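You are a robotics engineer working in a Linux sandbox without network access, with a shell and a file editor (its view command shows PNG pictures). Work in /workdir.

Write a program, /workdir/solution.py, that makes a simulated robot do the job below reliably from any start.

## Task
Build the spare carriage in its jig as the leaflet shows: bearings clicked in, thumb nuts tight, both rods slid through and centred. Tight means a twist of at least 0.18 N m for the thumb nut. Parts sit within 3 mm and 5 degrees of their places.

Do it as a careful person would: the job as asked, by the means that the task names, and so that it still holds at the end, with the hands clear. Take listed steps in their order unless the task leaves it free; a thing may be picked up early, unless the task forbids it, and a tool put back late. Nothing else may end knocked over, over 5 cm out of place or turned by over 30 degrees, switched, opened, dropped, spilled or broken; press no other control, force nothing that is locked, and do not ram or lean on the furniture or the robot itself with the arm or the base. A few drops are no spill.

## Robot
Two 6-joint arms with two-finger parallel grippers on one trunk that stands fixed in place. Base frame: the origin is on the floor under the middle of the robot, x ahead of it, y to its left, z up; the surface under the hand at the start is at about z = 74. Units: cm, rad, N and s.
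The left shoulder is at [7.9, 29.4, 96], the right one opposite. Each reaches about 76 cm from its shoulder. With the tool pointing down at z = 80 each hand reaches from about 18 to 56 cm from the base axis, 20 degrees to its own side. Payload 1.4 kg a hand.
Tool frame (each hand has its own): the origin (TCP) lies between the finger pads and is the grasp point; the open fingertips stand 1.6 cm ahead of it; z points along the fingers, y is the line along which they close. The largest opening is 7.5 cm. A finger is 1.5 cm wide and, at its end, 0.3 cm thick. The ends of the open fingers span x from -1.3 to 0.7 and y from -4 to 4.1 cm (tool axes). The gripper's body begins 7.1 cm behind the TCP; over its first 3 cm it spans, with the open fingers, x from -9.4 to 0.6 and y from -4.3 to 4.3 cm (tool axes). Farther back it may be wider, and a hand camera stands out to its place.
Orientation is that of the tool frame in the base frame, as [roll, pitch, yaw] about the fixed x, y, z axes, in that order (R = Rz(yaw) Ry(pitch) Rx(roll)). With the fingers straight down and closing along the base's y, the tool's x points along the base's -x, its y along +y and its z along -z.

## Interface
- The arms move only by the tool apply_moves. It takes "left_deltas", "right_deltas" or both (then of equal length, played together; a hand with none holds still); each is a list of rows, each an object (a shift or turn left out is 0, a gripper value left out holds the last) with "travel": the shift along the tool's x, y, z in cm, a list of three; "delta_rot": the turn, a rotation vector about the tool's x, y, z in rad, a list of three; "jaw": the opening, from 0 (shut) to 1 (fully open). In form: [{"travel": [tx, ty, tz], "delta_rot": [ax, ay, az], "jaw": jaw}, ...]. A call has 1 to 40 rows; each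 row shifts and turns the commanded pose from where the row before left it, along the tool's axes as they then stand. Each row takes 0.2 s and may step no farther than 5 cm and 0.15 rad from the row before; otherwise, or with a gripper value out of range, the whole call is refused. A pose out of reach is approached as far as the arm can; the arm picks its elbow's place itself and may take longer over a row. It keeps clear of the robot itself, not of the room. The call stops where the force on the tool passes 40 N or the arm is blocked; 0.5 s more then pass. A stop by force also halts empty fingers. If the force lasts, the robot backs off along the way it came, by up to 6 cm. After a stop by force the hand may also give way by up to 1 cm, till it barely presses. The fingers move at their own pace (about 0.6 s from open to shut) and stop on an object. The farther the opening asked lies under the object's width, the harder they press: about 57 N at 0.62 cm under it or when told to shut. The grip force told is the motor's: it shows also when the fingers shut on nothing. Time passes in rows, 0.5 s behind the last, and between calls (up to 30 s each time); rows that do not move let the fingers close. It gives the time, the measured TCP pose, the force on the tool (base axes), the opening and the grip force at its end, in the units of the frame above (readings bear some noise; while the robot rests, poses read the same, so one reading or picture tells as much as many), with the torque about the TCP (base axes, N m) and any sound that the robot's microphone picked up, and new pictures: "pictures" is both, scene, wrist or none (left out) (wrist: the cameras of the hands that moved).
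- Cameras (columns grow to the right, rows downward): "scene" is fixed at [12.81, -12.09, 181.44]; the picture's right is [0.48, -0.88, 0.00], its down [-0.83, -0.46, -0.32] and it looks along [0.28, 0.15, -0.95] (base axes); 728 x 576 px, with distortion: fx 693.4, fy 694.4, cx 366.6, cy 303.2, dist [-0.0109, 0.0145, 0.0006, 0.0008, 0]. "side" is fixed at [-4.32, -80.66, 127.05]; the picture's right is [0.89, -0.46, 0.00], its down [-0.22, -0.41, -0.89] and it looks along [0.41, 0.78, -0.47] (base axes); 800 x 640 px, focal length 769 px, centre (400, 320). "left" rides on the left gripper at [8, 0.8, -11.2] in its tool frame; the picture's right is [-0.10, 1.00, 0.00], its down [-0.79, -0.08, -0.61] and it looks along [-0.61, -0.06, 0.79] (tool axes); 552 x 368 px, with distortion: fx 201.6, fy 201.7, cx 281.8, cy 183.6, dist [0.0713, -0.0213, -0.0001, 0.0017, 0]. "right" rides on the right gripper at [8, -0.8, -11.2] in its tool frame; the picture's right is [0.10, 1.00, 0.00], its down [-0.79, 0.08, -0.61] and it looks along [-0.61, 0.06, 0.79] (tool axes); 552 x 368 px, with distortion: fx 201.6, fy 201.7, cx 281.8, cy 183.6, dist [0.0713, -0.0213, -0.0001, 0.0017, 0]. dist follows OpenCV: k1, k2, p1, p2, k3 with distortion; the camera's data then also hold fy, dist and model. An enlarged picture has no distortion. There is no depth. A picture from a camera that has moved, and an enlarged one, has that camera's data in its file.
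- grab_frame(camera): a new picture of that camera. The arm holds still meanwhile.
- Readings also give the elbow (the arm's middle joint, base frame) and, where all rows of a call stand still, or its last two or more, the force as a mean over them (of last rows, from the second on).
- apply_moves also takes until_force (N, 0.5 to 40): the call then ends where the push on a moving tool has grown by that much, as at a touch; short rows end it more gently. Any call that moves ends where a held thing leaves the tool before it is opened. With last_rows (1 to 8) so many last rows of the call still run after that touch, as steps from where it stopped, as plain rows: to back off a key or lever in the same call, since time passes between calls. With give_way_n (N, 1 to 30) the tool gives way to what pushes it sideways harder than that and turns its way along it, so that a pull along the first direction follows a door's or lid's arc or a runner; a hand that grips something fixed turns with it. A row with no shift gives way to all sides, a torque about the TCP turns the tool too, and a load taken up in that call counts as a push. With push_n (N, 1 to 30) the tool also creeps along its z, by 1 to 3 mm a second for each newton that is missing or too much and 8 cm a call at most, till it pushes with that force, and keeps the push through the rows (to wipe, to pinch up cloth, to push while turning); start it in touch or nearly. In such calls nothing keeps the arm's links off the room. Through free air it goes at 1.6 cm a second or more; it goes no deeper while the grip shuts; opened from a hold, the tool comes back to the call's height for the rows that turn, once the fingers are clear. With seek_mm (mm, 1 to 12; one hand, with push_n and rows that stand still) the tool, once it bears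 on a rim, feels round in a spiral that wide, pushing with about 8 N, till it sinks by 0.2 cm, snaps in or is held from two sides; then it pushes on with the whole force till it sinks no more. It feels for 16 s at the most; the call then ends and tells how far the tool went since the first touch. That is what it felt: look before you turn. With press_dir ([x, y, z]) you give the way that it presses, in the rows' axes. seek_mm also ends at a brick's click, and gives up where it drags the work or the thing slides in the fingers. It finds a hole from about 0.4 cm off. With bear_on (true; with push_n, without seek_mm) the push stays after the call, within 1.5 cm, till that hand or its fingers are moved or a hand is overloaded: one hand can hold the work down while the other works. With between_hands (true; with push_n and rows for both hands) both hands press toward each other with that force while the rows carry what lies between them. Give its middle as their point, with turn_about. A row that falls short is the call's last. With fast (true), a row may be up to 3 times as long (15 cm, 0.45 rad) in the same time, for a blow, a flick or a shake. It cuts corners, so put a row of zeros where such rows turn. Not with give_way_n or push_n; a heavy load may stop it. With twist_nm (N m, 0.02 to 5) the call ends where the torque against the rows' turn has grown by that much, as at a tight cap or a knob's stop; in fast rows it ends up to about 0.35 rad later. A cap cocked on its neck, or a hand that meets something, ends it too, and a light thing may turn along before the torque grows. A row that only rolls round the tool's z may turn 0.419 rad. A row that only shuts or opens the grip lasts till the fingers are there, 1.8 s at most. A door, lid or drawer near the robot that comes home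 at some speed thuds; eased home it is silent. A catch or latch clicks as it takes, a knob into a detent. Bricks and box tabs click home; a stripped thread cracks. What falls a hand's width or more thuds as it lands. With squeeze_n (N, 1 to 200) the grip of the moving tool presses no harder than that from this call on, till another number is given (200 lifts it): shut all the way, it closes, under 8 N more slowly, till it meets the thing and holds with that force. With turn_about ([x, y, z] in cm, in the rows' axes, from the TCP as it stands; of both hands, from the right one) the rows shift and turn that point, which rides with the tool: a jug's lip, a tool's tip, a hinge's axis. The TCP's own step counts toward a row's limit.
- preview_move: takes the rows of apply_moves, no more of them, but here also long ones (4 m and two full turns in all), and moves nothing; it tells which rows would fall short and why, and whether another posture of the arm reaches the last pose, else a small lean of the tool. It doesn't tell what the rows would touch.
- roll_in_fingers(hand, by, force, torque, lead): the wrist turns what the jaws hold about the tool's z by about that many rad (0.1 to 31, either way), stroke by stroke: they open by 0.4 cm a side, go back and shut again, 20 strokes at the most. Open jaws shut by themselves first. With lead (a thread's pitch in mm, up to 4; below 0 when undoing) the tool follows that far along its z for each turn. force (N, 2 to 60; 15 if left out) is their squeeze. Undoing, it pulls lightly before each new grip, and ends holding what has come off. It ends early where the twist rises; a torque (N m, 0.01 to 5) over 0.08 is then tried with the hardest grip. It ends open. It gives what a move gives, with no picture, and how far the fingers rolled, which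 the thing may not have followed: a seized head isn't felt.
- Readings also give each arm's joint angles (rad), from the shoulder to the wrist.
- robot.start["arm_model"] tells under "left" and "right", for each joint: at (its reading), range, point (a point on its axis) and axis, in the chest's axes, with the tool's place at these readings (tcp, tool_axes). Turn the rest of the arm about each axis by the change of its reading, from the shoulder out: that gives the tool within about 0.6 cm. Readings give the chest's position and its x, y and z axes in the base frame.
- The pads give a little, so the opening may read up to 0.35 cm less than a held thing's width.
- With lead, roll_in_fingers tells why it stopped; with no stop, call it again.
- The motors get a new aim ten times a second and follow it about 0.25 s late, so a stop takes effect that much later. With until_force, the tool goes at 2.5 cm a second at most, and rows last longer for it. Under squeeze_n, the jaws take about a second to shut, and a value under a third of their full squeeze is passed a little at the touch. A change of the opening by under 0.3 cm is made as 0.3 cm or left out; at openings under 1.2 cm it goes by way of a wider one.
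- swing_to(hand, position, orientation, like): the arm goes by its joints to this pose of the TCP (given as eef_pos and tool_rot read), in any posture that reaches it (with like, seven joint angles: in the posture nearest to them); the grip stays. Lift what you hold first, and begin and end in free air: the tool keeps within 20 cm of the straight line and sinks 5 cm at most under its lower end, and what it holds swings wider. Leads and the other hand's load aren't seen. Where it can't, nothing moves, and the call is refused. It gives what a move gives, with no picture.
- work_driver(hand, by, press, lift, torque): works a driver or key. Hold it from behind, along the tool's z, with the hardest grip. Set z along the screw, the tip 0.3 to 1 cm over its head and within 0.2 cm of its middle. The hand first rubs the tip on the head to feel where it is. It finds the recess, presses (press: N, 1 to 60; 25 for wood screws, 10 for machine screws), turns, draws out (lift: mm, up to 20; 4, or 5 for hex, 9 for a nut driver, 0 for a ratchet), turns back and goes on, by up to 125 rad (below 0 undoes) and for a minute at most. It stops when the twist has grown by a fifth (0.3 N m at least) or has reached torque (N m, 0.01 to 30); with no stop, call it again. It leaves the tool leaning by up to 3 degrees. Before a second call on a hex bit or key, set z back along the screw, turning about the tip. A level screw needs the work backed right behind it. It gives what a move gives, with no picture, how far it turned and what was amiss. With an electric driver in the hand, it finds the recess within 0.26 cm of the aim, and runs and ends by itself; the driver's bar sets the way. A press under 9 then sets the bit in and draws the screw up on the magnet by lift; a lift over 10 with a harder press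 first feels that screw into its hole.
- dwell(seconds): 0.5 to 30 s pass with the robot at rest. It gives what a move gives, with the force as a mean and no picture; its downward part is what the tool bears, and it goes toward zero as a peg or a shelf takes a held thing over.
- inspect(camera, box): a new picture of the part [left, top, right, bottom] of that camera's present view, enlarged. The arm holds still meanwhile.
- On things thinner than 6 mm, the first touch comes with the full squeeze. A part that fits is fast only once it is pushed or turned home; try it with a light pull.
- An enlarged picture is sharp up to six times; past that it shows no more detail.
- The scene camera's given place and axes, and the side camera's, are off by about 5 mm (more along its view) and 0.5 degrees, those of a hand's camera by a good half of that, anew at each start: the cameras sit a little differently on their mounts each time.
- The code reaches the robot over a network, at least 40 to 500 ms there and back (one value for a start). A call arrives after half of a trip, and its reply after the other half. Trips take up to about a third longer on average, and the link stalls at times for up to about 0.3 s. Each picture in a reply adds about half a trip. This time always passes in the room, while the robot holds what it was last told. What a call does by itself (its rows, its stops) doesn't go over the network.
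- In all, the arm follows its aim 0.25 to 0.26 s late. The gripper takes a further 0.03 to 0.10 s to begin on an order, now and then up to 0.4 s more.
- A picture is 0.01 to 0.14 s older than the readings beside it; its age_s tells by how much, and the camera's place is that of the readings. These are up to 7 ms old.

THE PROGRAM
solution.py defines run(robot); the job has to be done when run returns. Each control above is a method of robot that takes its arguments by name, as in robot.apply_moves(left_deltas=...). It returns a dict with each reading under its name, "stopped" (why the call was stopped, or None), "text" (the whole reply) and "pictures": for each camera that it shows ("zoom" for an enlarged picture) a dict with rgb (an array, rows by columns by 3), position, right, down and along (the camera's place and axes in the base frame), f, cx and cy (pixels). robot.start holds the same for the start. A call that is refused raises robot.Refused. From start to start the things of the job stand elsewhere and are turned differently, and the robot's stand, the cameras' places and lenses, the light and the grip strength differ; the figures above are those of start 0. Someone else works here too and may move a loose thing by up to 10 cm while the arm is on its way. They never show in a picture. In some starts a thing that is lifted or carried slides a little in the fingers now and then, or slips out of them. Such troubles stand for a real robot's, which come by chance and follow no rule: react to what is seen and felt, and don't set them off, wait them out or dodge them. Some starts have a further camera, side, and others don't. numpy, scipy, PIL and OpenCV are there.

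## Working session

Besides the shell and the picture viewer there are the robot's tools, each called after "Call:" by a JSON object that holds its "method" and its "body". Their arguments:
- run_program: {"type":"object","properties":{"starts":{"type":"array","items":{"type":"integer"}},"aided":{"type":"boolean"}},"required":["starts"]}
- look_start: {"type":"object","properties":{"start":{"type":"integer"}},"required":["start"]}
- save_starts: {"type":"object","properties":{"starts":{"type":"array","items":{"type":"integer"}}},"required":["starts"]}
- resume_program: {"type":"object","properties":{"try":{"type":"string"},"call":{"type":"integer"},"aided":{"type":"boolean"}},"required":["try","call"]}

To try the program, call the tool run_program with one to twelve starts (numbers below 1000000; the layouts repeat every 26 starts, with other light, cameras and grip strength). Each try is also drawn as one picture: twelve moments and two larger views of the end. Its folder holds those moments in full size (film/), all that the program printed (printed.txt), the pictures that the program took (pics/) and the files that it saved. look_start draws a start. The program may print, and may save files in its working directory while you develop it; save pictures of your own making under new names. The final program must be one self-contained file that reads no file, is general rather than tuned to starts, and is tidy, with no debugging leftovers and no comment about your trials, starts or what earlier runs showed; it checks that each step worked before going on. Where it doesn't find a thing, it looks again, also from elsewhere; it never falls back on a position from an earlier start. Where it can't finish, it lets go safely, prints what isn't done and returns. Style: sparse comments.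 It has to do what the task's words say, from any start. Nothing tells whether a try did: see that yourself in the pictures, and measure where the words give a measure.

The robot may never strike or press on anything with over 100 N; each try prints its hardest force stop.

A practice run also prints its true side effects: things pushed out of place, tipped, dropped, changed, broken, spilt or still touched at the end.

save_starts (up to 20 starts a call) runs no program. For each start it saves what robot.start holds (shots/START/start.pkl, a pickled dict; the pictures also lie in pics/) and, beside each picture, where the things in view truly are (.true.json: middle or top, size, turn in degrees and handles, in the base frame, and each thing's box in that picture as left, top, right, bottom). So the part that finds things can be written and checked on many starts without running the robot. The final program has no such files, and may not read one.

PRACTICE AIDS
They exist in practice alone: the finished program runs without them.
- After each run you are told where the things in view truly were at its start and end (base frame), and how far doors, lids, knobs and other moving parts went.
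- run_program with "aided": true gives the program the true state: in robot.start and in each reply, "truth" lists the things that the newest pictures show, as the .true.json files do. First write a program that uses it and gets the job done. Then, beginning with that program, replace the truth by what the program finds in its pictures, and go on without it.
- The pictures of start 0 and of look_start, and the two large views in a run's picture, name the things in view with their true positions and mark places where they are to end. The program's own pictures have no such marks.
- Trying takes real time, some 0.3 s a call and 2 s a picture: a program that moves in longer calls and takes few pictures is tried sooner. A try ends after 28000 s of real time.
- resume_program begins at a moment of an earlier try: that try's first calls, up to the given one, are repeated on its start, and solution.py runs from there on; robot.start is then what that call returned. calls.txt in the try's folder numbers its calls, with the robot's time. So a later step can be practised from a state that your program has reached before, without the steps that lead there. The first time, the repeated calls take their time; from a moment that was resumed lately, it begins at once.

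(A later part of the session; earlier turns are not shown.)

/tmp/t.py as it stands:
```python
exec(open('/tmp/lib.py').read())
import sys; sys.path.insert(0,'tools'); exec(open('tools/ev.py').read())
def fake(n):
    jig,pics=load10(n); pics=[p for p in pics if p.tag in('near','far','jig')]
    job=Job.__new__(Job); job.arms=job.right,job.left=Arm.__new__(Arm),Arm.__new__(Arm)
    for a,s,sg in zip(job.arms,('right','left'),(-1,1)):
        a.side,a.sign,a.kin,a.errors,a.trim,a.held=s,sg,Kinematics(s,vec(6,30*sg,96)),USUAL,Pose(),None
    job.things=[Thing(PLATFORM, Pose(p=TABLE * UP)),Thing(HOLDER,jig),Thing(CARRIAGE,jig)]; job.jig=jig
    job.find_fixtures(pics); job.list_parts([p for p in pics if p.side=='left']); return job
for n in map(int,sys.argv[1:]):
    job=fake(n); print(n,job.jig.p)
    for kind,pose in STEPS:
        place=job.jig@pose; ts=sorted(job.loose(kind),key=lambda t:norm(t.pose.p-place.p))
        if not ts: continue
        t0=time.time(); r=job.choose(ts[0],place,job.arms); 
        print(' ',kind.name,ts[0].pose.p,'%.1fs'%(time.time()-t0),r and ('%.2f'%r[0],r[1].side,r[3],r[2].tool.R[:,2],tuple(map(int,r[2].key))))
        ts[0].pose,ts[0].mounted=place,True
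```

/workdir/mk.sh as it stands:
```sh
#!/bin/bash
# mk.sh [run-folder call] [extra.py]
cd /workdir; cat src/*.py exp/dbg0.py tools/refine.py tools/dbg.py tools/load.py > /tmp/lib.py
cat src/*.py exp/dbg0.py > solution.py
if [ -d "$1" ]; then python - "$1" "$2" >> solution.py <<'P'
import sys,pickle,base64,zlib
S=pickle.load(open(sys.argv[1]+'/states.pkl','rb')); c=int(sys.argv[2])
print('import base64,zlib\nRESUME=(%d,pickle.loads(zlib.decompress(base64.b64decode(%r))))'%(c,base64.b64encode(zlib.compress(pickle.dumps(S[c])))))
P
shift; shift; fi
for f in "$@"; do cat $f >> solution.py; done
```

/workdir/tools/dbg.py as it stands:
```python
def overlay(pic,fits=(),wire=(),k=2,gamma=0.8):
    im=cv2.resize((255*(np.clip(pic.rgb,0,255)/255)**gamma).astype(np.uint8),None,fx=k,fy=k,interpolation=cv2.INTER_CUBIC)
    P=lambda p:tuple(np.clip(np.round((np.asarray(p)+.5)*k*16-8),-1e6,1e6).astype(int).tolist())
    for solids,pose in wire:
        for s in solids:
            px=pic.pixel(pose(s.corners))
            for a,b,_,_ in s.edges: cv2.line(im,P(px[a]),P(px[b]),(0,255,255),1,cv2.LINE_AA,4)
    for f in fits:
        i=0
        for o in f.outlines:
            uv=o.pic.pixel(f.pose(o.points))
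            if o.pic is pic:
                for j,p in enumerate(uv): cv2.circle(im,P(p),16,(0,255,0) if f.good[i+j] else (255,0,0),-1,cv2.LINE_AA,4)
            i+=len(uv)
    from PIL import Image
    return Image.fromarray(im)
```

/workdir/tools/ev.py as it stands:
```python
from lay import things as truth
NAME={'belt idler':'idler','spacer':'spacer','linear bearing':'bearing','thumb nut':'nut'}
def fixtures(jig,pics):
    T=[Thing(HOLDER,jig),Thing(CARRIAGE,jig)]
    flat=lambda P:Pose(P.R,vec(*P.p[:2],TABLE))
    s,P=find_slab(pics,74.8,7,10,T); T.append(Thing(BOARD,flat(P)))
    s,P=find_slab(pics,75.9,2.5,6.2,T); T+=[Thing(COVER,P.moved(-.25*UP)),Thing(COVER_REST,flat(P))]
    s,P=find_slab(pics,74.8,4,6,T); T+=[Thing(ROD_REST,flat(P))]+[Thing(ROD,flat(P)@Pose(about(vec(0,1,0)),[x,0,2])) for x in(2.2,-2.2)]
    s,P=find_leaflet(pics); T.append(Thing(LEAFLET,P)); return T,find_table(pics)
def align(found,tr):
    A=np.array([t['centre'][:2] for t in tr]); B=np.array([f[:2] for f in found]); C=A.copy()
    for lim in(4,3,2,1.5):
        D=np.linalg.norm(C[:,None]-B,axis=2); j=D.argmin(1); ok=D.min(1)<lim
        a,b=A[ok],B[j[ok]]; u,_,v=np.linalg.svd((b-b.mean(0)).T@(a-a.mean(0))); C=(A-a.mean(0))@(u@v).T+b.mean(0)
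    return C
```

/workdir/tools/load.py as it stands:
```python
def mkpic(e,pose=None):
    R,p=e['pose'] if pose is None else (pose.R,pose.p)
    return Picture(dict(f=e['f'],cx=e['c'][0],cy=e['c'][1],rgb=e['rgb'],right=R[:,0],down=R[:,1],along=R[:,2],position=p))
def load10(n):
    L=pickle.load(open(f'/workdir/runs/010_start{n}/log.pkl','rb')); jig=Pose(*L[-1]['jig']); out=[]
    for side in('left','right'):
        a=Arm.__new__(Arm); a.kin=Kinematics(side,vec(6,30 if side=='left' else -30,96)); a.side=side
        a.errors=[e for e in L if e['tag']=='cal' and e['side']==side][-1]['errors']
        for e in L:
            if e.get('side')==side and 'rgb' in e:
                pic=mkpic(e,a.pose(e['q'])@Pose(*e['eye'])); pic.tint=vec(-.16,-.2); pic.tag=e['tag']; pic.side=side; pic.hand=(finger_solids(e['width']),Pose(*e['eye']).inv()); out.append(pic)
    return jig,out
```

```bash
cd /workdir; sed -i "s/a.pose(e\['q'\])/a.model(e['q'],a.errors)/" tools/load.py; ./mk.sh; wc -l solution.py; python /tmp/t.py 1040 1050; cp /tmp/t.py tools/planall.py
```

```text
1890 solution.py
1040 [ 48.64 -10.68  76.3 ]
  bearing [43.78  0.82 74.63] 1.3s ('2.02', 'right', True, array([ 0.13,  0.22, -0.97]), (0, 12, 0, 1, 0, 5))
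  bearing [ 35.57 -14.67  74.67] 0.8s ('2.25', 'right', True, array([-0.21,  0.15, -0.97]), (0, 12, 0, -1, 0, 5))
  bearing [30.01 -4.37 74.71] 0.6s ('2.41', 'right', True, array([-0.26,  0.03, -0.97]), (0, 12, 0, -1, 0, 5))
  bearing [41.87 30.22 74.68] 0.5s ('2.04', 'right', True, array([ 0.43,  0.66, -0.62]), (0, 12, 0, 1, 0, 5))
  idler [27.58  9.61 74.74] 0.8s ('3.03', 'right', True, array([ 0.,  0., -1.]), (0, 0, -12, 0, 0, 4))
  idler [59.85 19.8  74.56] 0.4s ('2.30', 'left', True, array([ 0.56, -0.1 , -0.82]), (-7, 0, -10, 1, 0, 5))
  idler [37.96 21.07 74.91] 0.7s ('3.04', 'left', True, array([ 0.4 , -0.14, -0.91]), (-5, 0, -11, 1, 0, 5))
  idler [57.53 30.45 74.55] 0.4s ('2.27', 'left', True, array([ 0.5 ,  0.  , -0.87]), (-6, 0, -10, 1, 0, 5))
  spacer [ 58.41 -12.71  74.91] 1.3s ('2.22', 'right', True, array([ 0.32,  0.12, -0.94]), (-4, 0, -11, 0, 0, 4))
  spacer [63.   11.99 74.92] 0.5s ('2.10', 'left', True, array([ 0.69, -0.25, -0.68]), (-9, 0, -8, 0, 0, 4))
  cover [36.75 -0.75 75.65] 0.6s ('3.16', 'right', True, array([ 0.,  0., -1.]), (90, 0, 0, 0))
  nut [67.01 18.78 74.72] 0.2s ('2.75', 'left', True, array([ 0.63, -0.11, -0.77]), (-8, 0, -9, 1, 0, 5))
  nut [30.52 25.9  75.03] 0.7s ('2.88', 'right', True, array([-0.12,  0.63, -0.77]), (-9, 0, -8, 1, 0, 5))
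  rod [ 40.13 -32.68  76.  ] 0.1s ('1.75', 'right', True, array([ 0.13, -0.48, -0.87]), (-10, 0, 6, -24, 0, 16))
  rod [ 35.87 -33.82  76.  ] 0.1s ('1.81', 'right', True, array([ 0.13, -0.48, -0.87]), (-10, 0, 6, -24, 0, 16))
1050 [60.2   6.34 76.3 ]
  bearing [58.17 24.78 75.5 ] 0.3s ('1.81', 'left', True, array([ 0.28,  0.58, -0.77]), (0, 12, 0, 1, 0, 5))
  bearing [74.21 28.87 74.64] 0.2s ('2.14', 'left', False, array([ 0.72, -0.27, -0.64]), (8, 0, -9, 1, 0, 5))
  bearing [51.3  29.95 74.69] 0.6s ('2.07', 'left', True, array([ 0.2 , -0.16, -0.97]), (0, 12, 0, 1, 0, 5))
  idler [50.61 22.52 74.94] 0.9s ('2.97', 'left', True, array([ 0.49, -0.09, -0.87]), (-6, 0, -10, 1, 0, 5))
  idler [46.6  -4.54 74.61] 1.2s ('2.37', 'left', True, array([ 0.44, -0.37, -0.82]), (-7, 0, -10, 1, 0, 5))
  idler [51.84 38.62 74.52] 0.7s ('2.44', 'left', True, array([ 0.42,  0.07, -0.91]), (-5, 0, -11, 1, 0, 5))
  idler [80.85 33.2  74.62] 0.1s None
  spacer [71.77 15.58 75.01] 0.3s ('2.22', 'left', True, array([ 0.75, -0.13, -0.64]), (-9, 0, -8, 0, 0, 4))
  spacer [43.67  7.39 74.96] 1.4s ('2.12', 'left', True, array([ 0.47, -0.61, -0.64]), (-8, 0, -9, 0, 0, 4))
  cover [43.25 24.   75.65] 0.5s ('1.68', 'left', True, array([ 0.01, -0.65, -0.76]), (-90, 40, -6, 0))
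  nut [46.25 12.09 74.56] 0.8s ('2.38', 'left', True, array([ 0.4 , -0.14, -0.91]), (-5, 0, -11, 1, 0, 5))
  nut [47.26 36.9  74.55] 0.5s ('2.24', 'left', True, array([ 0.56,  0.1 , -0.82]), (-7, 0, -10, 1, 0, 5))
  rod [ 52.94 -21.27  76.  ] 0.1s None
  rod [ 48.56 -21.73  76.  ] 0.1s ('1.81', 'right', True, array([-0.05,  0.5 , -0.87]), (-10, 0, 6, -24, 0, 16))
```

```bash
cd /workdir && ls && cat mk.sh && wc -l src/*.py exp/*.py && cat exp/dbg0.py
```

```text
exp
mk.sh
pics
runs
shots
solution.py
src
start0
tools
#!/bin/bash
# mk.sh [run-folder call] [extra.py]
cd /workdir; cat src/*.py exp/dbg0.py tools/refine.py tools/dbg.py tools/load.py > /tmp/lib.py
cat src/*.py exp/dbg0.py > solution.py
if [ -d "$1" ]; then python - "$1" "$2" >> solution.py <<'P'
import sys,pickle,base64,zlib
S=pickle.load(open(sys.argv[1]+'/states.pkl','rb')); c=int(sys.argv[2])
print('import base64,zlib\nRESUME=(%d,pickle.loads(zlib.decompress(base64.b64decode(%r))))'%(c,base64.b64encode(zlib.compress(pickle.dumps(S[c])))))
P
shift; shift; fi
for f in "$@"; do cat $f >> solution.py; done
   161 src/a_geom.py
   295 src/b_vision.py
   103 src/c_models.py
   242 src/d_arm.py
   279 src/e_find.py
   155 src/f_plan.py
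   251 src/g_bench.py
   335 src/h_job.py
    69 exp/dbg0.py
    32 exp/e1.py
    28 exp/e2.py
    27 exp/e3.py
    56 exp/e4.py
    50 exp/e5.py
    26 exp/h0.py
  2109 total
import pickle,time,os
np.set_printoptions(precision=2,suppress=True,linewidth=220)
LOG=[];PICS=[];NOW=[0.0,0]
def note(*a):
    LOG.append('%6.0f c%d '%tuple(NOW)+' '.join('%.2f'%x if isinstance(x,float) else str(x) for x in a))
TR=[]
def trace(arm,n):
    r=arm.reply; NOW[0]=r["time"]
    TR.append(dict(t=r['time'],side=arm.side,n=n,q=arm.q.copy(),aim=arm.aim.copy(),way=arm.way.copy(),load=arm.load.copy(),drag=arm.drag.copy(),w=arm.width,g=r[arm.side+'_grasp_force'],F=r[arm.side+'_ft_force'],M=r[arm.side+'_moment'],p=arm.pose().p))
    extra=[l for l in r['text'].split('\n') if not l.startswith(('left_','right_','time','chest'))]
    if extra: note('   text',arm.side,' | '.join(extra)[:260])
def keep(arm,pic):
    pic.n=len(PICS)
    PICS.append(dict(t=NOW[0],side=arm.side,rgb=pic.rgb.astype(np.uint8),f=pic.f,c=pic.c,pose=(pic.pose.R,pic.pose.p),links=pic.links,tint=pic.tint,width=arm.width,eye=(arm.eye.R,arm.eye.p),hold=(arm.hold.R,arm.hold.p),held=arm.held and arm.held.kind.name,fits=[]))
def snap(tag,fit,pics):
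    for pic in pics:
        PICS[pic.n]['fits'].append(dict(tag=tag,pose=(fit.pose.R,fit.pose.p),support=fit.support,count=fit.count,
            uv=[(o.pic.pixel(fit.pose(o.points)),fit.good[i:i+len(o.points)]) for o,i in zip(fit.outlines,np.cumsum([0]+[len(o.points) for o in fit.outlines])) if o.pic is pic] if fit.count else []))
def dump():
    open('log.txt','w').write('\n'.join(LOG)+'\n'); pickle.dump(dict(pics=PICS,trace=TR),open('log.pkl','wb'))
class Counted:
    def __init__(s,r): s.r=r; s.start=r.start; s.Refused=r.Refused
    def __getattr__(s,n):
        def f(*a,**k):
            NOW[1]+=1; return getattr(s.r,n)(*a,**k)
        return f
def plain(x,job):
    if isinstance(x,Pose): return ('Pose',x.R,x.p)
    if isinstance(x,Thing): return ('Thing',job.things.index(x))
    if isinstance(x,Arm): return ('Arm',x.side)
    if isinstance(x,Solid): return ('Solid',x.__dict__)
    return x
def unplain(x,job):
    if isinstance(x,tuple) and x and isinstance(x[0],str):
        if x[0]=='Pose': return Pose(x[1],x[2])
        if x[0]=='Thing': return job.things[x[1]]
        if x[0]=='Arm': return getattr(job,x[1])
        if x[0]=='Solid': s=Solid.__new__(Solid); s.__dict__.update(x[1]); return s
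    return x
STATES={}
def checkpoint(job,tag,**k):
    note('CHECKPOINT',tag,'call',NOW[1])
    STATES[NOW[1]]=copy.deepcopy(dict(tag=tag,t=NOW[0],extra={a:plain(b,job) for a,b in k.items()},things=[(t.kind.name,t.pose.R,t.pose.p,t.merit,t.mounted) for t in job.things],
        job={a:plain(b,job) for a,b in job.__dict__.items() if a not in('things','arms','left','right')},
        arms=[{a:plain(b,job) for a,b in arm.__dict__.items() if a not in('robot','kin','reply')}|{'base':arm.kin.base} for arm in job.arms]))
    STATES[NOW[1]]['arms']=[a|{'lens':{k:(v if k!='rgb' else np.zeros((368,552,0))) for k,v in a['lens'].items()}} for a in STATES[NOW[1]]['arms']]
    pickle.dump(STATES,open('states.pkl','wb'))
def restore(robot,S):
    job=Job.__new__(Job); K={k.name:k for k in globals().values() if isinstance(k,Kind)}; job.things=[]
    for n,R,p,m,mo in S['things']:
        t=Thing(K[n],Pose(R,p),m); t.mounted=mo; job.things.append(t)
    job.arms=job.right,job.left=Arm.__new__(Arm),Arm.__new__(Arm)
    for arm,d in zip(job.arms,S['arms']):
        arm.__dict__.update({a:unplain(b,job) for a,b in d.items()}); arm.robot=robot; arm.kin=Kinematics(arm.side,d['base'])
    job.__dict__.update({a:unplain(b,job) for a,b in S['job'].items()})
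    return job,{a:unplain(b,job) for a,b in S['extra'].items()}
RESUME=None
def run(robot):
    import traceback
    robot=Counted(robot)
    try:
        if RESUME:
            job,extra=restore(robot,RESUME[1]); NOW[:]=RESUME[1]['t'],RESUME[0]
        else: job,extra=Job(robot),{}
        main(job,extra)
    except Exception:
        note(traceback.format_exc())
    finally: dump()
def main(job,extra): job.build()
```

```bash
cd /workdir && cat src/a_geom.py src/b_vision.py
```

```text
import copy
import functools
import itertools
import math

import cv2
import numpy as np
from scipy import ndimage, spatial
from scipy.spatial.transform import Rotation

# ---------------------------------------------------------------- geometry

RAD = math.pi / 180
UP = np.array([0.0, 0.0, 1.0])
TABLE = 74.0


def vec(*a):
    return np.array(a, float)


def norm(v):
    return float(np.linalg.norm(v))


def unit(v):
    return np.asarray(v, float) / max(norm(v), 1e-12)


def cross(a, b):
    return vec(a[1] * b[2] - a[2] * b[1], a[2] * b[0] - a[0] * b[2], a[0] * b[1] - a[1] * b[0])


def ramp(x, low, high):
    return np.clip((x - low) / (high - low), 0, 1)


def rot(v):
    return cv2.Rodrigues(np.asarray(v, float).reshape(3, 1))[0]


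def rotvec(R):
    return Rotation.from_matrix(R).as_rotvec()


def wrap(a, period=2 * math.pi):
    return (a + period / 2) % period - period / 2


def level(angle):
    return vec(math.cos(angle), math.sin(angle), 0)


def swing(a, b):
    """The shortest turn from direction a to direction b."""
    return unit(cross(a, b)) * math.atan2(norm(cross(a, b)), a @ b)


def about(axis):
    """Axes whose z is this direction."""
    x = unit(cross(axis, UP)) if abs(axis[2]) < 0.999 else unit(cross(vec(0, 1, 0), axis))
    return np.stack([x, cross(axis, x), axis], 1)


class Pose:
    def __init__(self, R=None, p=None):
        self.R = np.eye(3) if R is None else np.array(R, float)
        self.p = np.zeros(3) if p is None else np.array(p, float)

    def __matmul__(self, other):
        return Pose(self.R @ other.R, self.R @ other.p + self.p)

    def __call__(self, points):
        return np.asarray(points, float) @ self.R.T + self.p

    def inv(self):
        return Pose(self.R.T, -self.R.T @ self.p)

    def moved(self, shift):
        return Pose(self.R, self.p + shift)

    def turned(self, v, about=None):
        about = self.p if about is None else about
        Q = rot(v)
        return Pose(Q @ self.R, about + Q @ (self.p - about))

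    def toward(self, other, t):
        return Pose(self.R @ rot(t * rotvec(self.R.T @ other.R)), self.p + t * (other.p - self.p))

    def gap(self, other):
        return norm(other.p - self.p), norm(rotvec(self.R.T @ other.R))


def tool_axes(yaw, tilt, roll=0.0):
    """Fingers down, leaning toward the heading `yaw` by `tilt`, the camera on the other side."""
    down = np.diag([-1.0, 1.0, -1.0])
    return rot([0, 0, yaw]) @ rot([0, -tilt, 0]) @ down @ rot([0, 0, roll])


# ---------------------------------------------------------------- arm kinematics

SHOULDER, UPPER, FORE, WRIST, ELBOW_SET = 2.0, 26.4, 25.225, 7.4, 0.24
FLANGE = vec(4.4, 0, 16.63)
LIMITS = np.array([[-2.583, 3.019], [-1.535, 2.059], [0.035, 3.054],
                   [-1.535, 1.535], [0.035, 3.106], [-2.059, 2.059]])
MIRROR = np.diag([1.0, -1.0, 1.0])


class Kinematics:
    """Closed-form model of one arm; the left is the mirror image of the right."""

    def __init__(self, side, base):
        self.M = MIRROR if side == "left" else np.eye(3)
        self.base = np.array(base, float)

    def chain(self, q):
        out, side = level(q[0]), level(q[0] + math.pi / 2)
        along = lambda a: math.sin(a) * out + math.cos(a) * UP
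        a3 = q[1] + q[2] + q[3]
        shoulder = SHOULDER * out
        elbow = shoulder + UPPER * along(q[1])
        wrist = elbow + FORE * along(q[1] + q[2] - ELBOW_SET)
        centre = wrist + WRIST * along(a3)
        z = math.sin(q[4]) * along(a3) + math.cos(q[4]) * side
        w = along(a3 + math.pi / 2)
        x = math.cos(q[5]) * w + math.sin(q[5]) * cross(z, w)
        R = np.stack([x, cross(z, x), z], 1)
        points = np.array([0 * out, shoulder, elbow, wrist, centre, centre]) @ self.M + self.base
        axes = np.array([UP, side, side, side, w, z]) @ self.M * self.M[1, 1]
        return Pose(self.M @ R @ self.M, self.M @ (centre + R @ FLANGE) + self.base), points, axes

    def forward(self, q):
        return self.chain(q)[0]

    def jacobian(self, q):
        pose, points, axes = self.chain(q)
        return np.vstack([np.cross(axes, pose.p - points).T, axes.T])

    def inverse(self, pose):
        """Joint angles, and the reach to spare in cm (below zero: out of reach)."""
        R = self.M @ pose.R @ self.M
        centre = self.M @ (pose.p - self.base) - R @ FLANGE
        q0 = math.atan2(centre[1], centre[0])
        out, side = level(q0), level(q0 + math.pi / 2)
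        x, z = R[:, 0], R[:, 2]
        a3 = math.atan2(z @ out, z[2]) % (2 * math.pi)
        r = centre @ out - WRIST * math.sin(a3) - SHOULDER
        h = centre[2] - WRIST * math.cos(a3)
        d = math.hypot(r, h)
        bend = math.acos(max(-1, min(1, (d * d - UPPER ** 2 - FORE ** 2) / (2 * UPPER * FORE))))
        q1 = math.atan2(r, h) - math.atan2(FORE * math.sin(bend), UPPER + FORE * math.cos(bend))
        q2 = bend + ELBOW_SET
        w = math.cos(a3) * out - math.sin(a3) * UP
        q = vec(q0, q1, q2, a3 - q1 - q2, math.acos(max(-1, min(1, z @ side))),
                math.atan2(-R[:, 1] @ w, x @ w))
        return q, UPPER + FORE - d

    def spare(self, pose):
        """Room to the nearest limit: cm of reach, or tenths of a radian of a joint."""
        q, reach = self.inverse(pose)
        return min(reach, 10 * float(np.min(np.minimum(q - LIMITS[:, 0], LIMITS[:, 1] - q))))


# ---------------------------------------------------------------- pictures and model fitting

ANY, DARK, GOLD, WOOD, STEEL, BLUE, WHITE, BRASS, SKIP = range(9)
TINT = {DARK: (40, 38, 40), GOLD: (200, 160, 80), WOOD: (200, 150, 95), BLUE: (25, 55, 130),
        WHITE: (200, 195, 180), BRASS: (170, 120, 30), ANY: (130, 150, 115)}


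def contrast_table():
    """For two materials, the colour change expected across their border (zero: any change)."""
    table = np.zeros((9, 9, 3), np.float32)
    for a in TINT:
        for b in TINT:
            if a != b and (DARK in (a, b) or not {a, b} & {BRASS, WHITE}):
                table[a, b] = unit(vec(*TINT[b]) - vec(*TINT[a]))
    return table


CONTRAST = contrast_table()


class Picture:
    """An undistorted picture; pose is the camera's (x right, y down, z along the view)."""

    def __init__(self, data):
        self.f, self.c = float(data["f"]), vec(data["cx"], data["cy"])
        rgb = data["rgb"]
        self.h, self.w = rgb.shape[:2]
        if "dist" in data:
            K = np.array([[self.f, 0, self.c[0]], [0, data["fy"], self.c[1]], [0, 0, 1]])
            rgb = cv2.undistort(rgb, K, np.asarray(data["dist"], float), None,
                                np.array([[self.f, 0, self.c[0]], [0, self.f, self.c[1]], [0, 0, 1]]))
        self.rgb = rgb.astype(np.float32)
        u, _, v = np.linalg.svd(np.array([data["right"], data["down"], data["along"]], float).T)
        self.pose = Pose(u @ v, data["position"])
        self.blurred = {}

    def smooth(self, sigma):
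        if sigma not in self.blurred:
            self.blurred[sigma] = cv2.GaussianBlur(self.rgb, (0, 0), sigma)
        return self.blurred[sigma]

    def pixel(self, local):
        return self.f * local[..., :2] / np.maximum(local[..., 2:], 0.5) + self.c

    def project(self, points):
        return self.pixel(self.pose.inv()(points))

    def rays(self, uv):
        n = (np.asarray(uv, float) - self.c) / self.f
        return np.concatenate([n, np.ones_like(n[..., :1])], -1)

    def on_level(self, uv, z):
        d = self.rays(uv) @ self.pose.R.T
        return self.pose.p + d * ((z - self.pose.p[2]) / np.minimum(d[..., 2:], -1e-3))

    def inside(self, uv, margin=0):
        return np.all((uv >= margin) & (uv <= vec(self.w, self.h) - 1 - margin), -1)


def sample(image, uv):
    uv = np.asarray(uv, np.float32)
    flat = uv.reshape(len(uv), -1, 2)
    out = cv2.remap(image, flat[..., 0], flat[..., 1], cv2.INTER_LINEAR, borderMode=cv2.BORDER_REPLICATE)
    return out.reshape(uv.shape[:-1] + image.shape[2:])


class Solid:
    """A convex solid between two rings of corners."""

    def __init__(self, low, high, side, cap=None, creased=False):
        n = len(low)
        self.corners = np.vstack([low, high]).astype(float)
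        self.creased = creased
        c, i = self.corners, np.arange(n)
        j = (i + 1) % n
        cap_normal = lambda r: np.cross(r - r.mean(0), np.roll(r, -1, 0) - r.mean(0)).sum(0)
        normals = np.vstack([np.cross(c[j + n] - c[i], c[i + n] - c[j]), cap_normal(c[:n]), cap_normal(c[n:])])
        normals /= np.linalg.norm(normals, axis=1)[:, None]
        middles = np.vstack([(c[i] + c[j] + c[i + n] + c[j + n]) / 4, c[:n].mean(0), c[n:].mean(0)])
        normals *= np.sign(np.sum(normals * (middles - c.mean(0)), 1))[:, None]
        self.normals, self.offsets = normals, np.sum(normals * middles, 1)
        self.material = np.array([side] * n + [side if cap is None else cap] * 2)
        self.edges = np.vstack([np.c_[i, j, i, i * 0 + n], np.c_[i + n, j + n, i, i * 0 + n + 1],
                                np.c_[j, j + n, i, j]])

    def placed(self, pose):
        other = copy.copy(self)
        other.corners, other.normals = pose(self.corners), self.normals @ pose.R.T
        other.offsets = self.offsets + other.normals @ pose.p
        return other

    def hit(self, eye, rays):
        slope = rays @ self.normals.T
        t = (self.offsets - self.normals @ eye) / np.where(np.abs(slope) < 1e-9, 1e-9, slope)
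        enter = np.where(slope < 0, t, -np.inf)
        face = enter.argmax(1)
        near = enter[np.arange(len(rays)), face]
        far = np.where(slope >= 0, t, np.inf).min(1)
        return np.where((near < far) & (near > 0), near, np.inf), self.material[face]


def prism(outline, z0, z1, side, cap=None, **kw):
    outline = np.asarray(outline, float)
    return Solid(np.c_[outline, np.full(len(outline), z0)], np.c_[outline, np.full(len(outline), z1)], side, cap, **kw)


def oblong(x, y, hx, hy, radius=0.0):
    signs = ((1, 1), (-1, 1), (-1, -1), (1, -1))
    steps = np.linspace(0, math.pi / 2, 4) if radius else [0]
    return np.array([(x + sx * (hx - radius) + radius * math.cos(a + k * math.pi / 2),
                      y + sy * (hy - radius) + radius * math.sin(a + k * math.pi / 2))
                     for k, (sx, sy) in enumerate(signs) for a in steps])


def ring(radius, z, n=32, x=0.0, y=0.0):
    a = np.arange(n) * 2 * math.pi / n
    r = radius * 2 / (1 + math.cos(math.pi / n))
    return np.c_[x + r * np.cos(a), y + r * np.sin(a), np.full(n, z)]


def cylinder(radius, z0, z1, side, cap=None, n=32, x=0.0, y=0.0, top=None, **kw):
    return Solid(ring(radius, z0, n, x, y), ring(top or radius, z1, n, x, y), side, cap, **kw)


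def cast(pic, scene, uv):
    """Depth and material seen at these pixels; scene lists (solids, pose in the camera's axes)."""
    depth, material = np.full(len(uv), np.inf), np.full(len(uv), ANY)
    rays = pic.rays(uv)
    for solids, pose in scene:
        eye = pose.inv().p
        for s in solids:
            local = pose(s.corners)
            if local[:, 2].max() < 0.5:
                continue
            px = pic.pixel(local)
            lo, hi = px.min(0), px.max(0)
            near = np.flatnonzero((uv[:, 0] >= lo[0]) & (uv[:, 0] <= hi[0]) & (uv[:, 1] >= lo[1]) & (uv[:, 1] <= hi[1]))
            if len(near):
                t, m = s.hit(eye, rays[near] @ pose.R)
                nearer = t < depth[near]
                depth[near[nearer]], material[near[nearer]] = t[nearer], m[nearer]
    return depth, material


class Outline:
    """Points on the borders of a body that a picture should show."""

    def __init__(self, pic, solids, pose, others=(), spacing=4.0, clear=2.5, margin=3):
        eye = pose.inv().p
        a, b, inward, crease = [], [], [], []
        for s in solids:
            front = s.normals @ eye > s.offsets
            v0, v1, f0, f1 = s.edges.T
            rim = front[f0] != front[f1]
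            fold = front[f0] & front[f1] & (f1 >= len(s.normals) - 2)
            fold &= (s.material[f0] != s.material[f1]) | s.creased
            keep = (rim | fold) & (s.material[0] != SKIP)
            a.append(s.corners[v0[keep]])
            b.append(s.corners[v1[keep]])
            inward.append(np.tile(s.corners.mean(0), (keep.sum(), 1)))
            crease.append(np.full(keep.sum(), s.creased))
        a, b, inward, crease = map(np.concatenate, (a, b, inward, crease))
        pa, pb = pic.pixel(pose(a)), pic.pixel(pose(b))
        length = np.minimum(np.linalg.norm(pb - pa, axis=1), 2000)
        start = np.r_[0, np.cumsum(length)]
        s = np.arange(spacing / 2, start[-1], spacing)
        e = np.searchsorted(start, s, "right") - 1
        points = a[e] + (b - a)[e] * ((s - start[e]) / length[e])[:, None]
        local = pose(points)
        uv = pic.pixel(local)
        ok = pic.inside(uv, margin) & (local[:, 2] > 2)
        e, points, local, uv = e[ok], points[ok], local[ok], uv[ok]
        t = pic.pixel(local + 1e-3 * (b - a)[e] @ pose.R.T) - uv
        n = np.c_[t[:, 1], -t[:, 0]] / np.maximum(np.linalg.norm(t, axis=1), 1e-12)[:, None]
        n *= np.where(np.sum(n * (pic.pixel(pose(inward[e])) - uv), 1) > 0, -1, 1)[:, None]
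        offsets = vec(-clear, -0.3, 0.3, clear)
        depth, m = cast(pic, [(solids, pose), *others], (uv + offsets[:, None, None] * n).reshape(-1, 2))
        depth, m = depth.reshape(4, -1), m.reshape(4, -1)
        slack = 0.08 + 4 * local[:, 2] / pic.f
        ok = (np.minimum(depth[1], depth[2]) > local[:, 2] - slack) & (np.minimum(depth[1], depth[2]) < local[:, 2] + 1)
        ok &= (m[1] != m[2]) | crease[e]
        ok &= (m[0] == m[1]) & (m[2] == m[3]) & (m[1] != SKIP) & (m[2] != SKIP)
        ok &= ~(np.isin(m[1], (GOLD, WOOD)) & np.isin(m[2], (GOLD, WOOD)))
        self.pic, self.points, self.normals = pic, points[ok], n[ok]
        self.inner, self.outer = m[1][ok], m[2][ok]

    def keep(self, mask):
        self.points, self.normals, self.inner, self.outer = (
            x[mask] for x in (self.points, self.normals, self.inner, self.outer))
        return self

    def response(self, uv, steps, sigma):
        """Strength of the expected kind of edge at steps along the normals."""
        image, n = self.pic.smooth(sigma), self.normals[:, None]
        at = uv[:, None] + steps[None, :, None] * n
        slope = (sample(image, at + sigma * n) - sample(image, at - sigma * n))
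        expected = CONTRAST[self.inner, self.outer]
        size = np.linalg.norm(slope, axis=2)
        along = np.einsum("nsc,nc->ns", slope, expected)
        return np.where(expected.any(1)[:, None], np.maximum(along, 0), size) * self.pic.inside(at, 1)

    def search(self, pose, reach):
        """The nearest strong edge along each normal, and how far it is to be trusted."""
        uv = self.pic.pixel(pose(self.points))
        step = max(0.5, reach / 12)
        steps = np.arange(-reach - step, reach + 1.5 * step, step)
        r = self.response(uv, steps, 1.0 if reach < 8 else 1.8)
        peak = (r[:, 1:-1] >= r[:, :-2]) & (r[:, 1:-1] > r[:, 2:])
        merit = np.sqrt(r[:, 1:-1]) * peak * np.exp(-0.5 * (steps[1:-1] / reach) ** 2)
        k, i = merit.argmax(1) + 1, np.arange(len(uv))
        left, mid, right = r[i, k - 1], r[i, k], r[i, k + 1]
        shift = steps[k] + step * np.clip(0.5 * (right - left) / np.maximum(2 * mid - left - right, 1e-6), -1, 1)
        trust = np.clip((mid - 4) / 20, 0, 1) * (merit.max(1) > 0)
        return uv + shift[:, None] * self.normals, trust


def stiffness(shift, turn, axes=np.eye(3)):
    """Information matrix of a pose from its spreads (cm, rad) along the columns of axes."""
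    W = np.zeros((6, 6))
    W[:3, :3] = axes @ np.diag(np.ones(3) / np.square(shift)) @ axes.T
    W[3:, 3:] = axes @ np.diag(np.ones(3) / np.square(turn)) @ axes.T
    return W


class Fit:
    """Fits a body's pose (camera axes) to the edges in pictures taken from one place."""

    def __init__(self, pics, solids, pose, firmness, others=(), reaches=(10, 5, 2.5), prior=None,
                 choose=None, spacing=4.0):
        prior = prior or pose
        self.pose, self.support, self.count, self.information = pose, 0.0, 0, firmness
        for reach in reaches:
            self.outlines = [Outline(p, solids, self.pose, others, spacing) for p in pics]
            self.outlines = [o for o in (o.keep(choose(o)) if choose else o for o in self.outlines) if len(o.points)]
            if not self.outlines:
                self.support, self.count = 0.0, 0
                return
            for _ in range(2):
                self.settle([o.search(self.pose, reach) for o in self.outlines], reach, prior, firmness)

    def settle(self, found, reach, prior, firmness):
        trust = np.concatenate([t for _, t in found])
        self.count = len(trust)
        for scale in np.geomspace(reach, max(1.0, reach / 2.5), 4):
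            rows, misses = [], []
            for o, (target, _) in zip(self.outlines, found):
                X = self.pose(o.points)
                g = o.pic.f / X[:, 2:] * np.c_[o.normals, -np.sum(o.normals * X[:, :2], 1) / X[:, 2]]
                rows.append(np.c_[g, np.cross(X - self.pose.p, g)])
                misses.append(np.sum((target - o.pic.pixel(X)) * o.normals, 1))
            J, self.miss = np.vstack(rows), np.concatenate(misses)
            self.weight = trust / (1 + (self.miss / scale) ** 2) ** 2
            w = self.weight / (0.25 * scale ** 2 * (1 + self.count / 40))
            self.information = J.T @ (J * w[:, None]) + firmness
            pull = np.r_[prior.p - self.pose.p, rotvec(prior.R @ self.pose.R.T)]
            d = np.linalg.solve(self.information, J.T @ (w * self.miss) + firmness @ pull)
            self.pose = Pose(rot(d[3:]) @ self.pose.R, self.pose.p + d[:3])
        self.good = (np.abs(self.miss) < 1.3) & (trust > 0.2)
        self.support = float(self.good.mean())


def slide(pic, solids, pose, others, span, choose=None, turns=(0.0,)):
    """Coarse search: turns the camera, by up to span pixels, till the body's outline lies on edges."""
    k = max(1, int(round(span / 24)))
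    image = cv2.resize(pic.smooth(0.8 * k), None, fx=1 / k, fy=1 / k, interpolation=cv2.INTER_AREA)
    gx, gy = (cv2.Sobel(image, cv2.CV_32F, dx, 1 - dx, scale=0.25) for dx in (1, 0))
    m = int(span / k) + 1
    pad = lambda g: np.pad(g, ((3 * m, 3 * m), (3 * m, 3 * m), (0, 0)))
    gx, gy = pad(gx), pad(gy)
    o = Outline(pic, solids, pose, others, 5.0, clear=1.0, margin=-span)
    o.keep(choose(o) if choose else np.ones(len(o.points), bool))
    if len(o.points) < 8:
        return pose
    o.keep(np.linspace(0, len(o.points) - 1, min(len(o.points), 220)).astype(int))
    expected = CONTRAST[o.inner, o.outer].astype(float)
    best, middle = (-1.0, pose), unit(pose(o.points).mean(0))
    d = np.arange(-m, m + 1)
    nearness = np.exp(-0.25 * (d[:, None] ** 2 + d ** 2) / m ** 2)
    for turn in turns:
        turned = pose.turned(turn * middle, np.zeros(3))
        at = np.round((pic.pixel(turned(o.points)) + 0.5) / k - 0.5).astype(int) + 3 * m
        at = np.clip(at, m, np.array(gx.shape[1::-1]) - m - 1)
        total = np.zeros((2 * m + 1, 2 * m + 1))
        for (u, v), n, e in zip(at, o.normals, expected):
            window = np.s_[v - m:v + m + 1, u - m:u + m + 1]
            g = n[0] * gx[window] + n[1] * gy[window]
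            total += np.minimum(np.maximum(g @ e, 0) if e.any() else np.linalg.norm(g, axis=2), 40)
        total = cv2.GaussianBlur(total, (0, 0), 0.8) * nearness
        v, u = np.unravel_index(total.argmax(), total.shape)
        if total[v, u] > best[0]:
            aim = unit(pic.rays(pic.pixel(middle * 10) + k * vec(u - m, v - m)))
            best = total[v, u], turned.turned(np.cross(middle, aim), np.zeros(3))
    return best[1]
```

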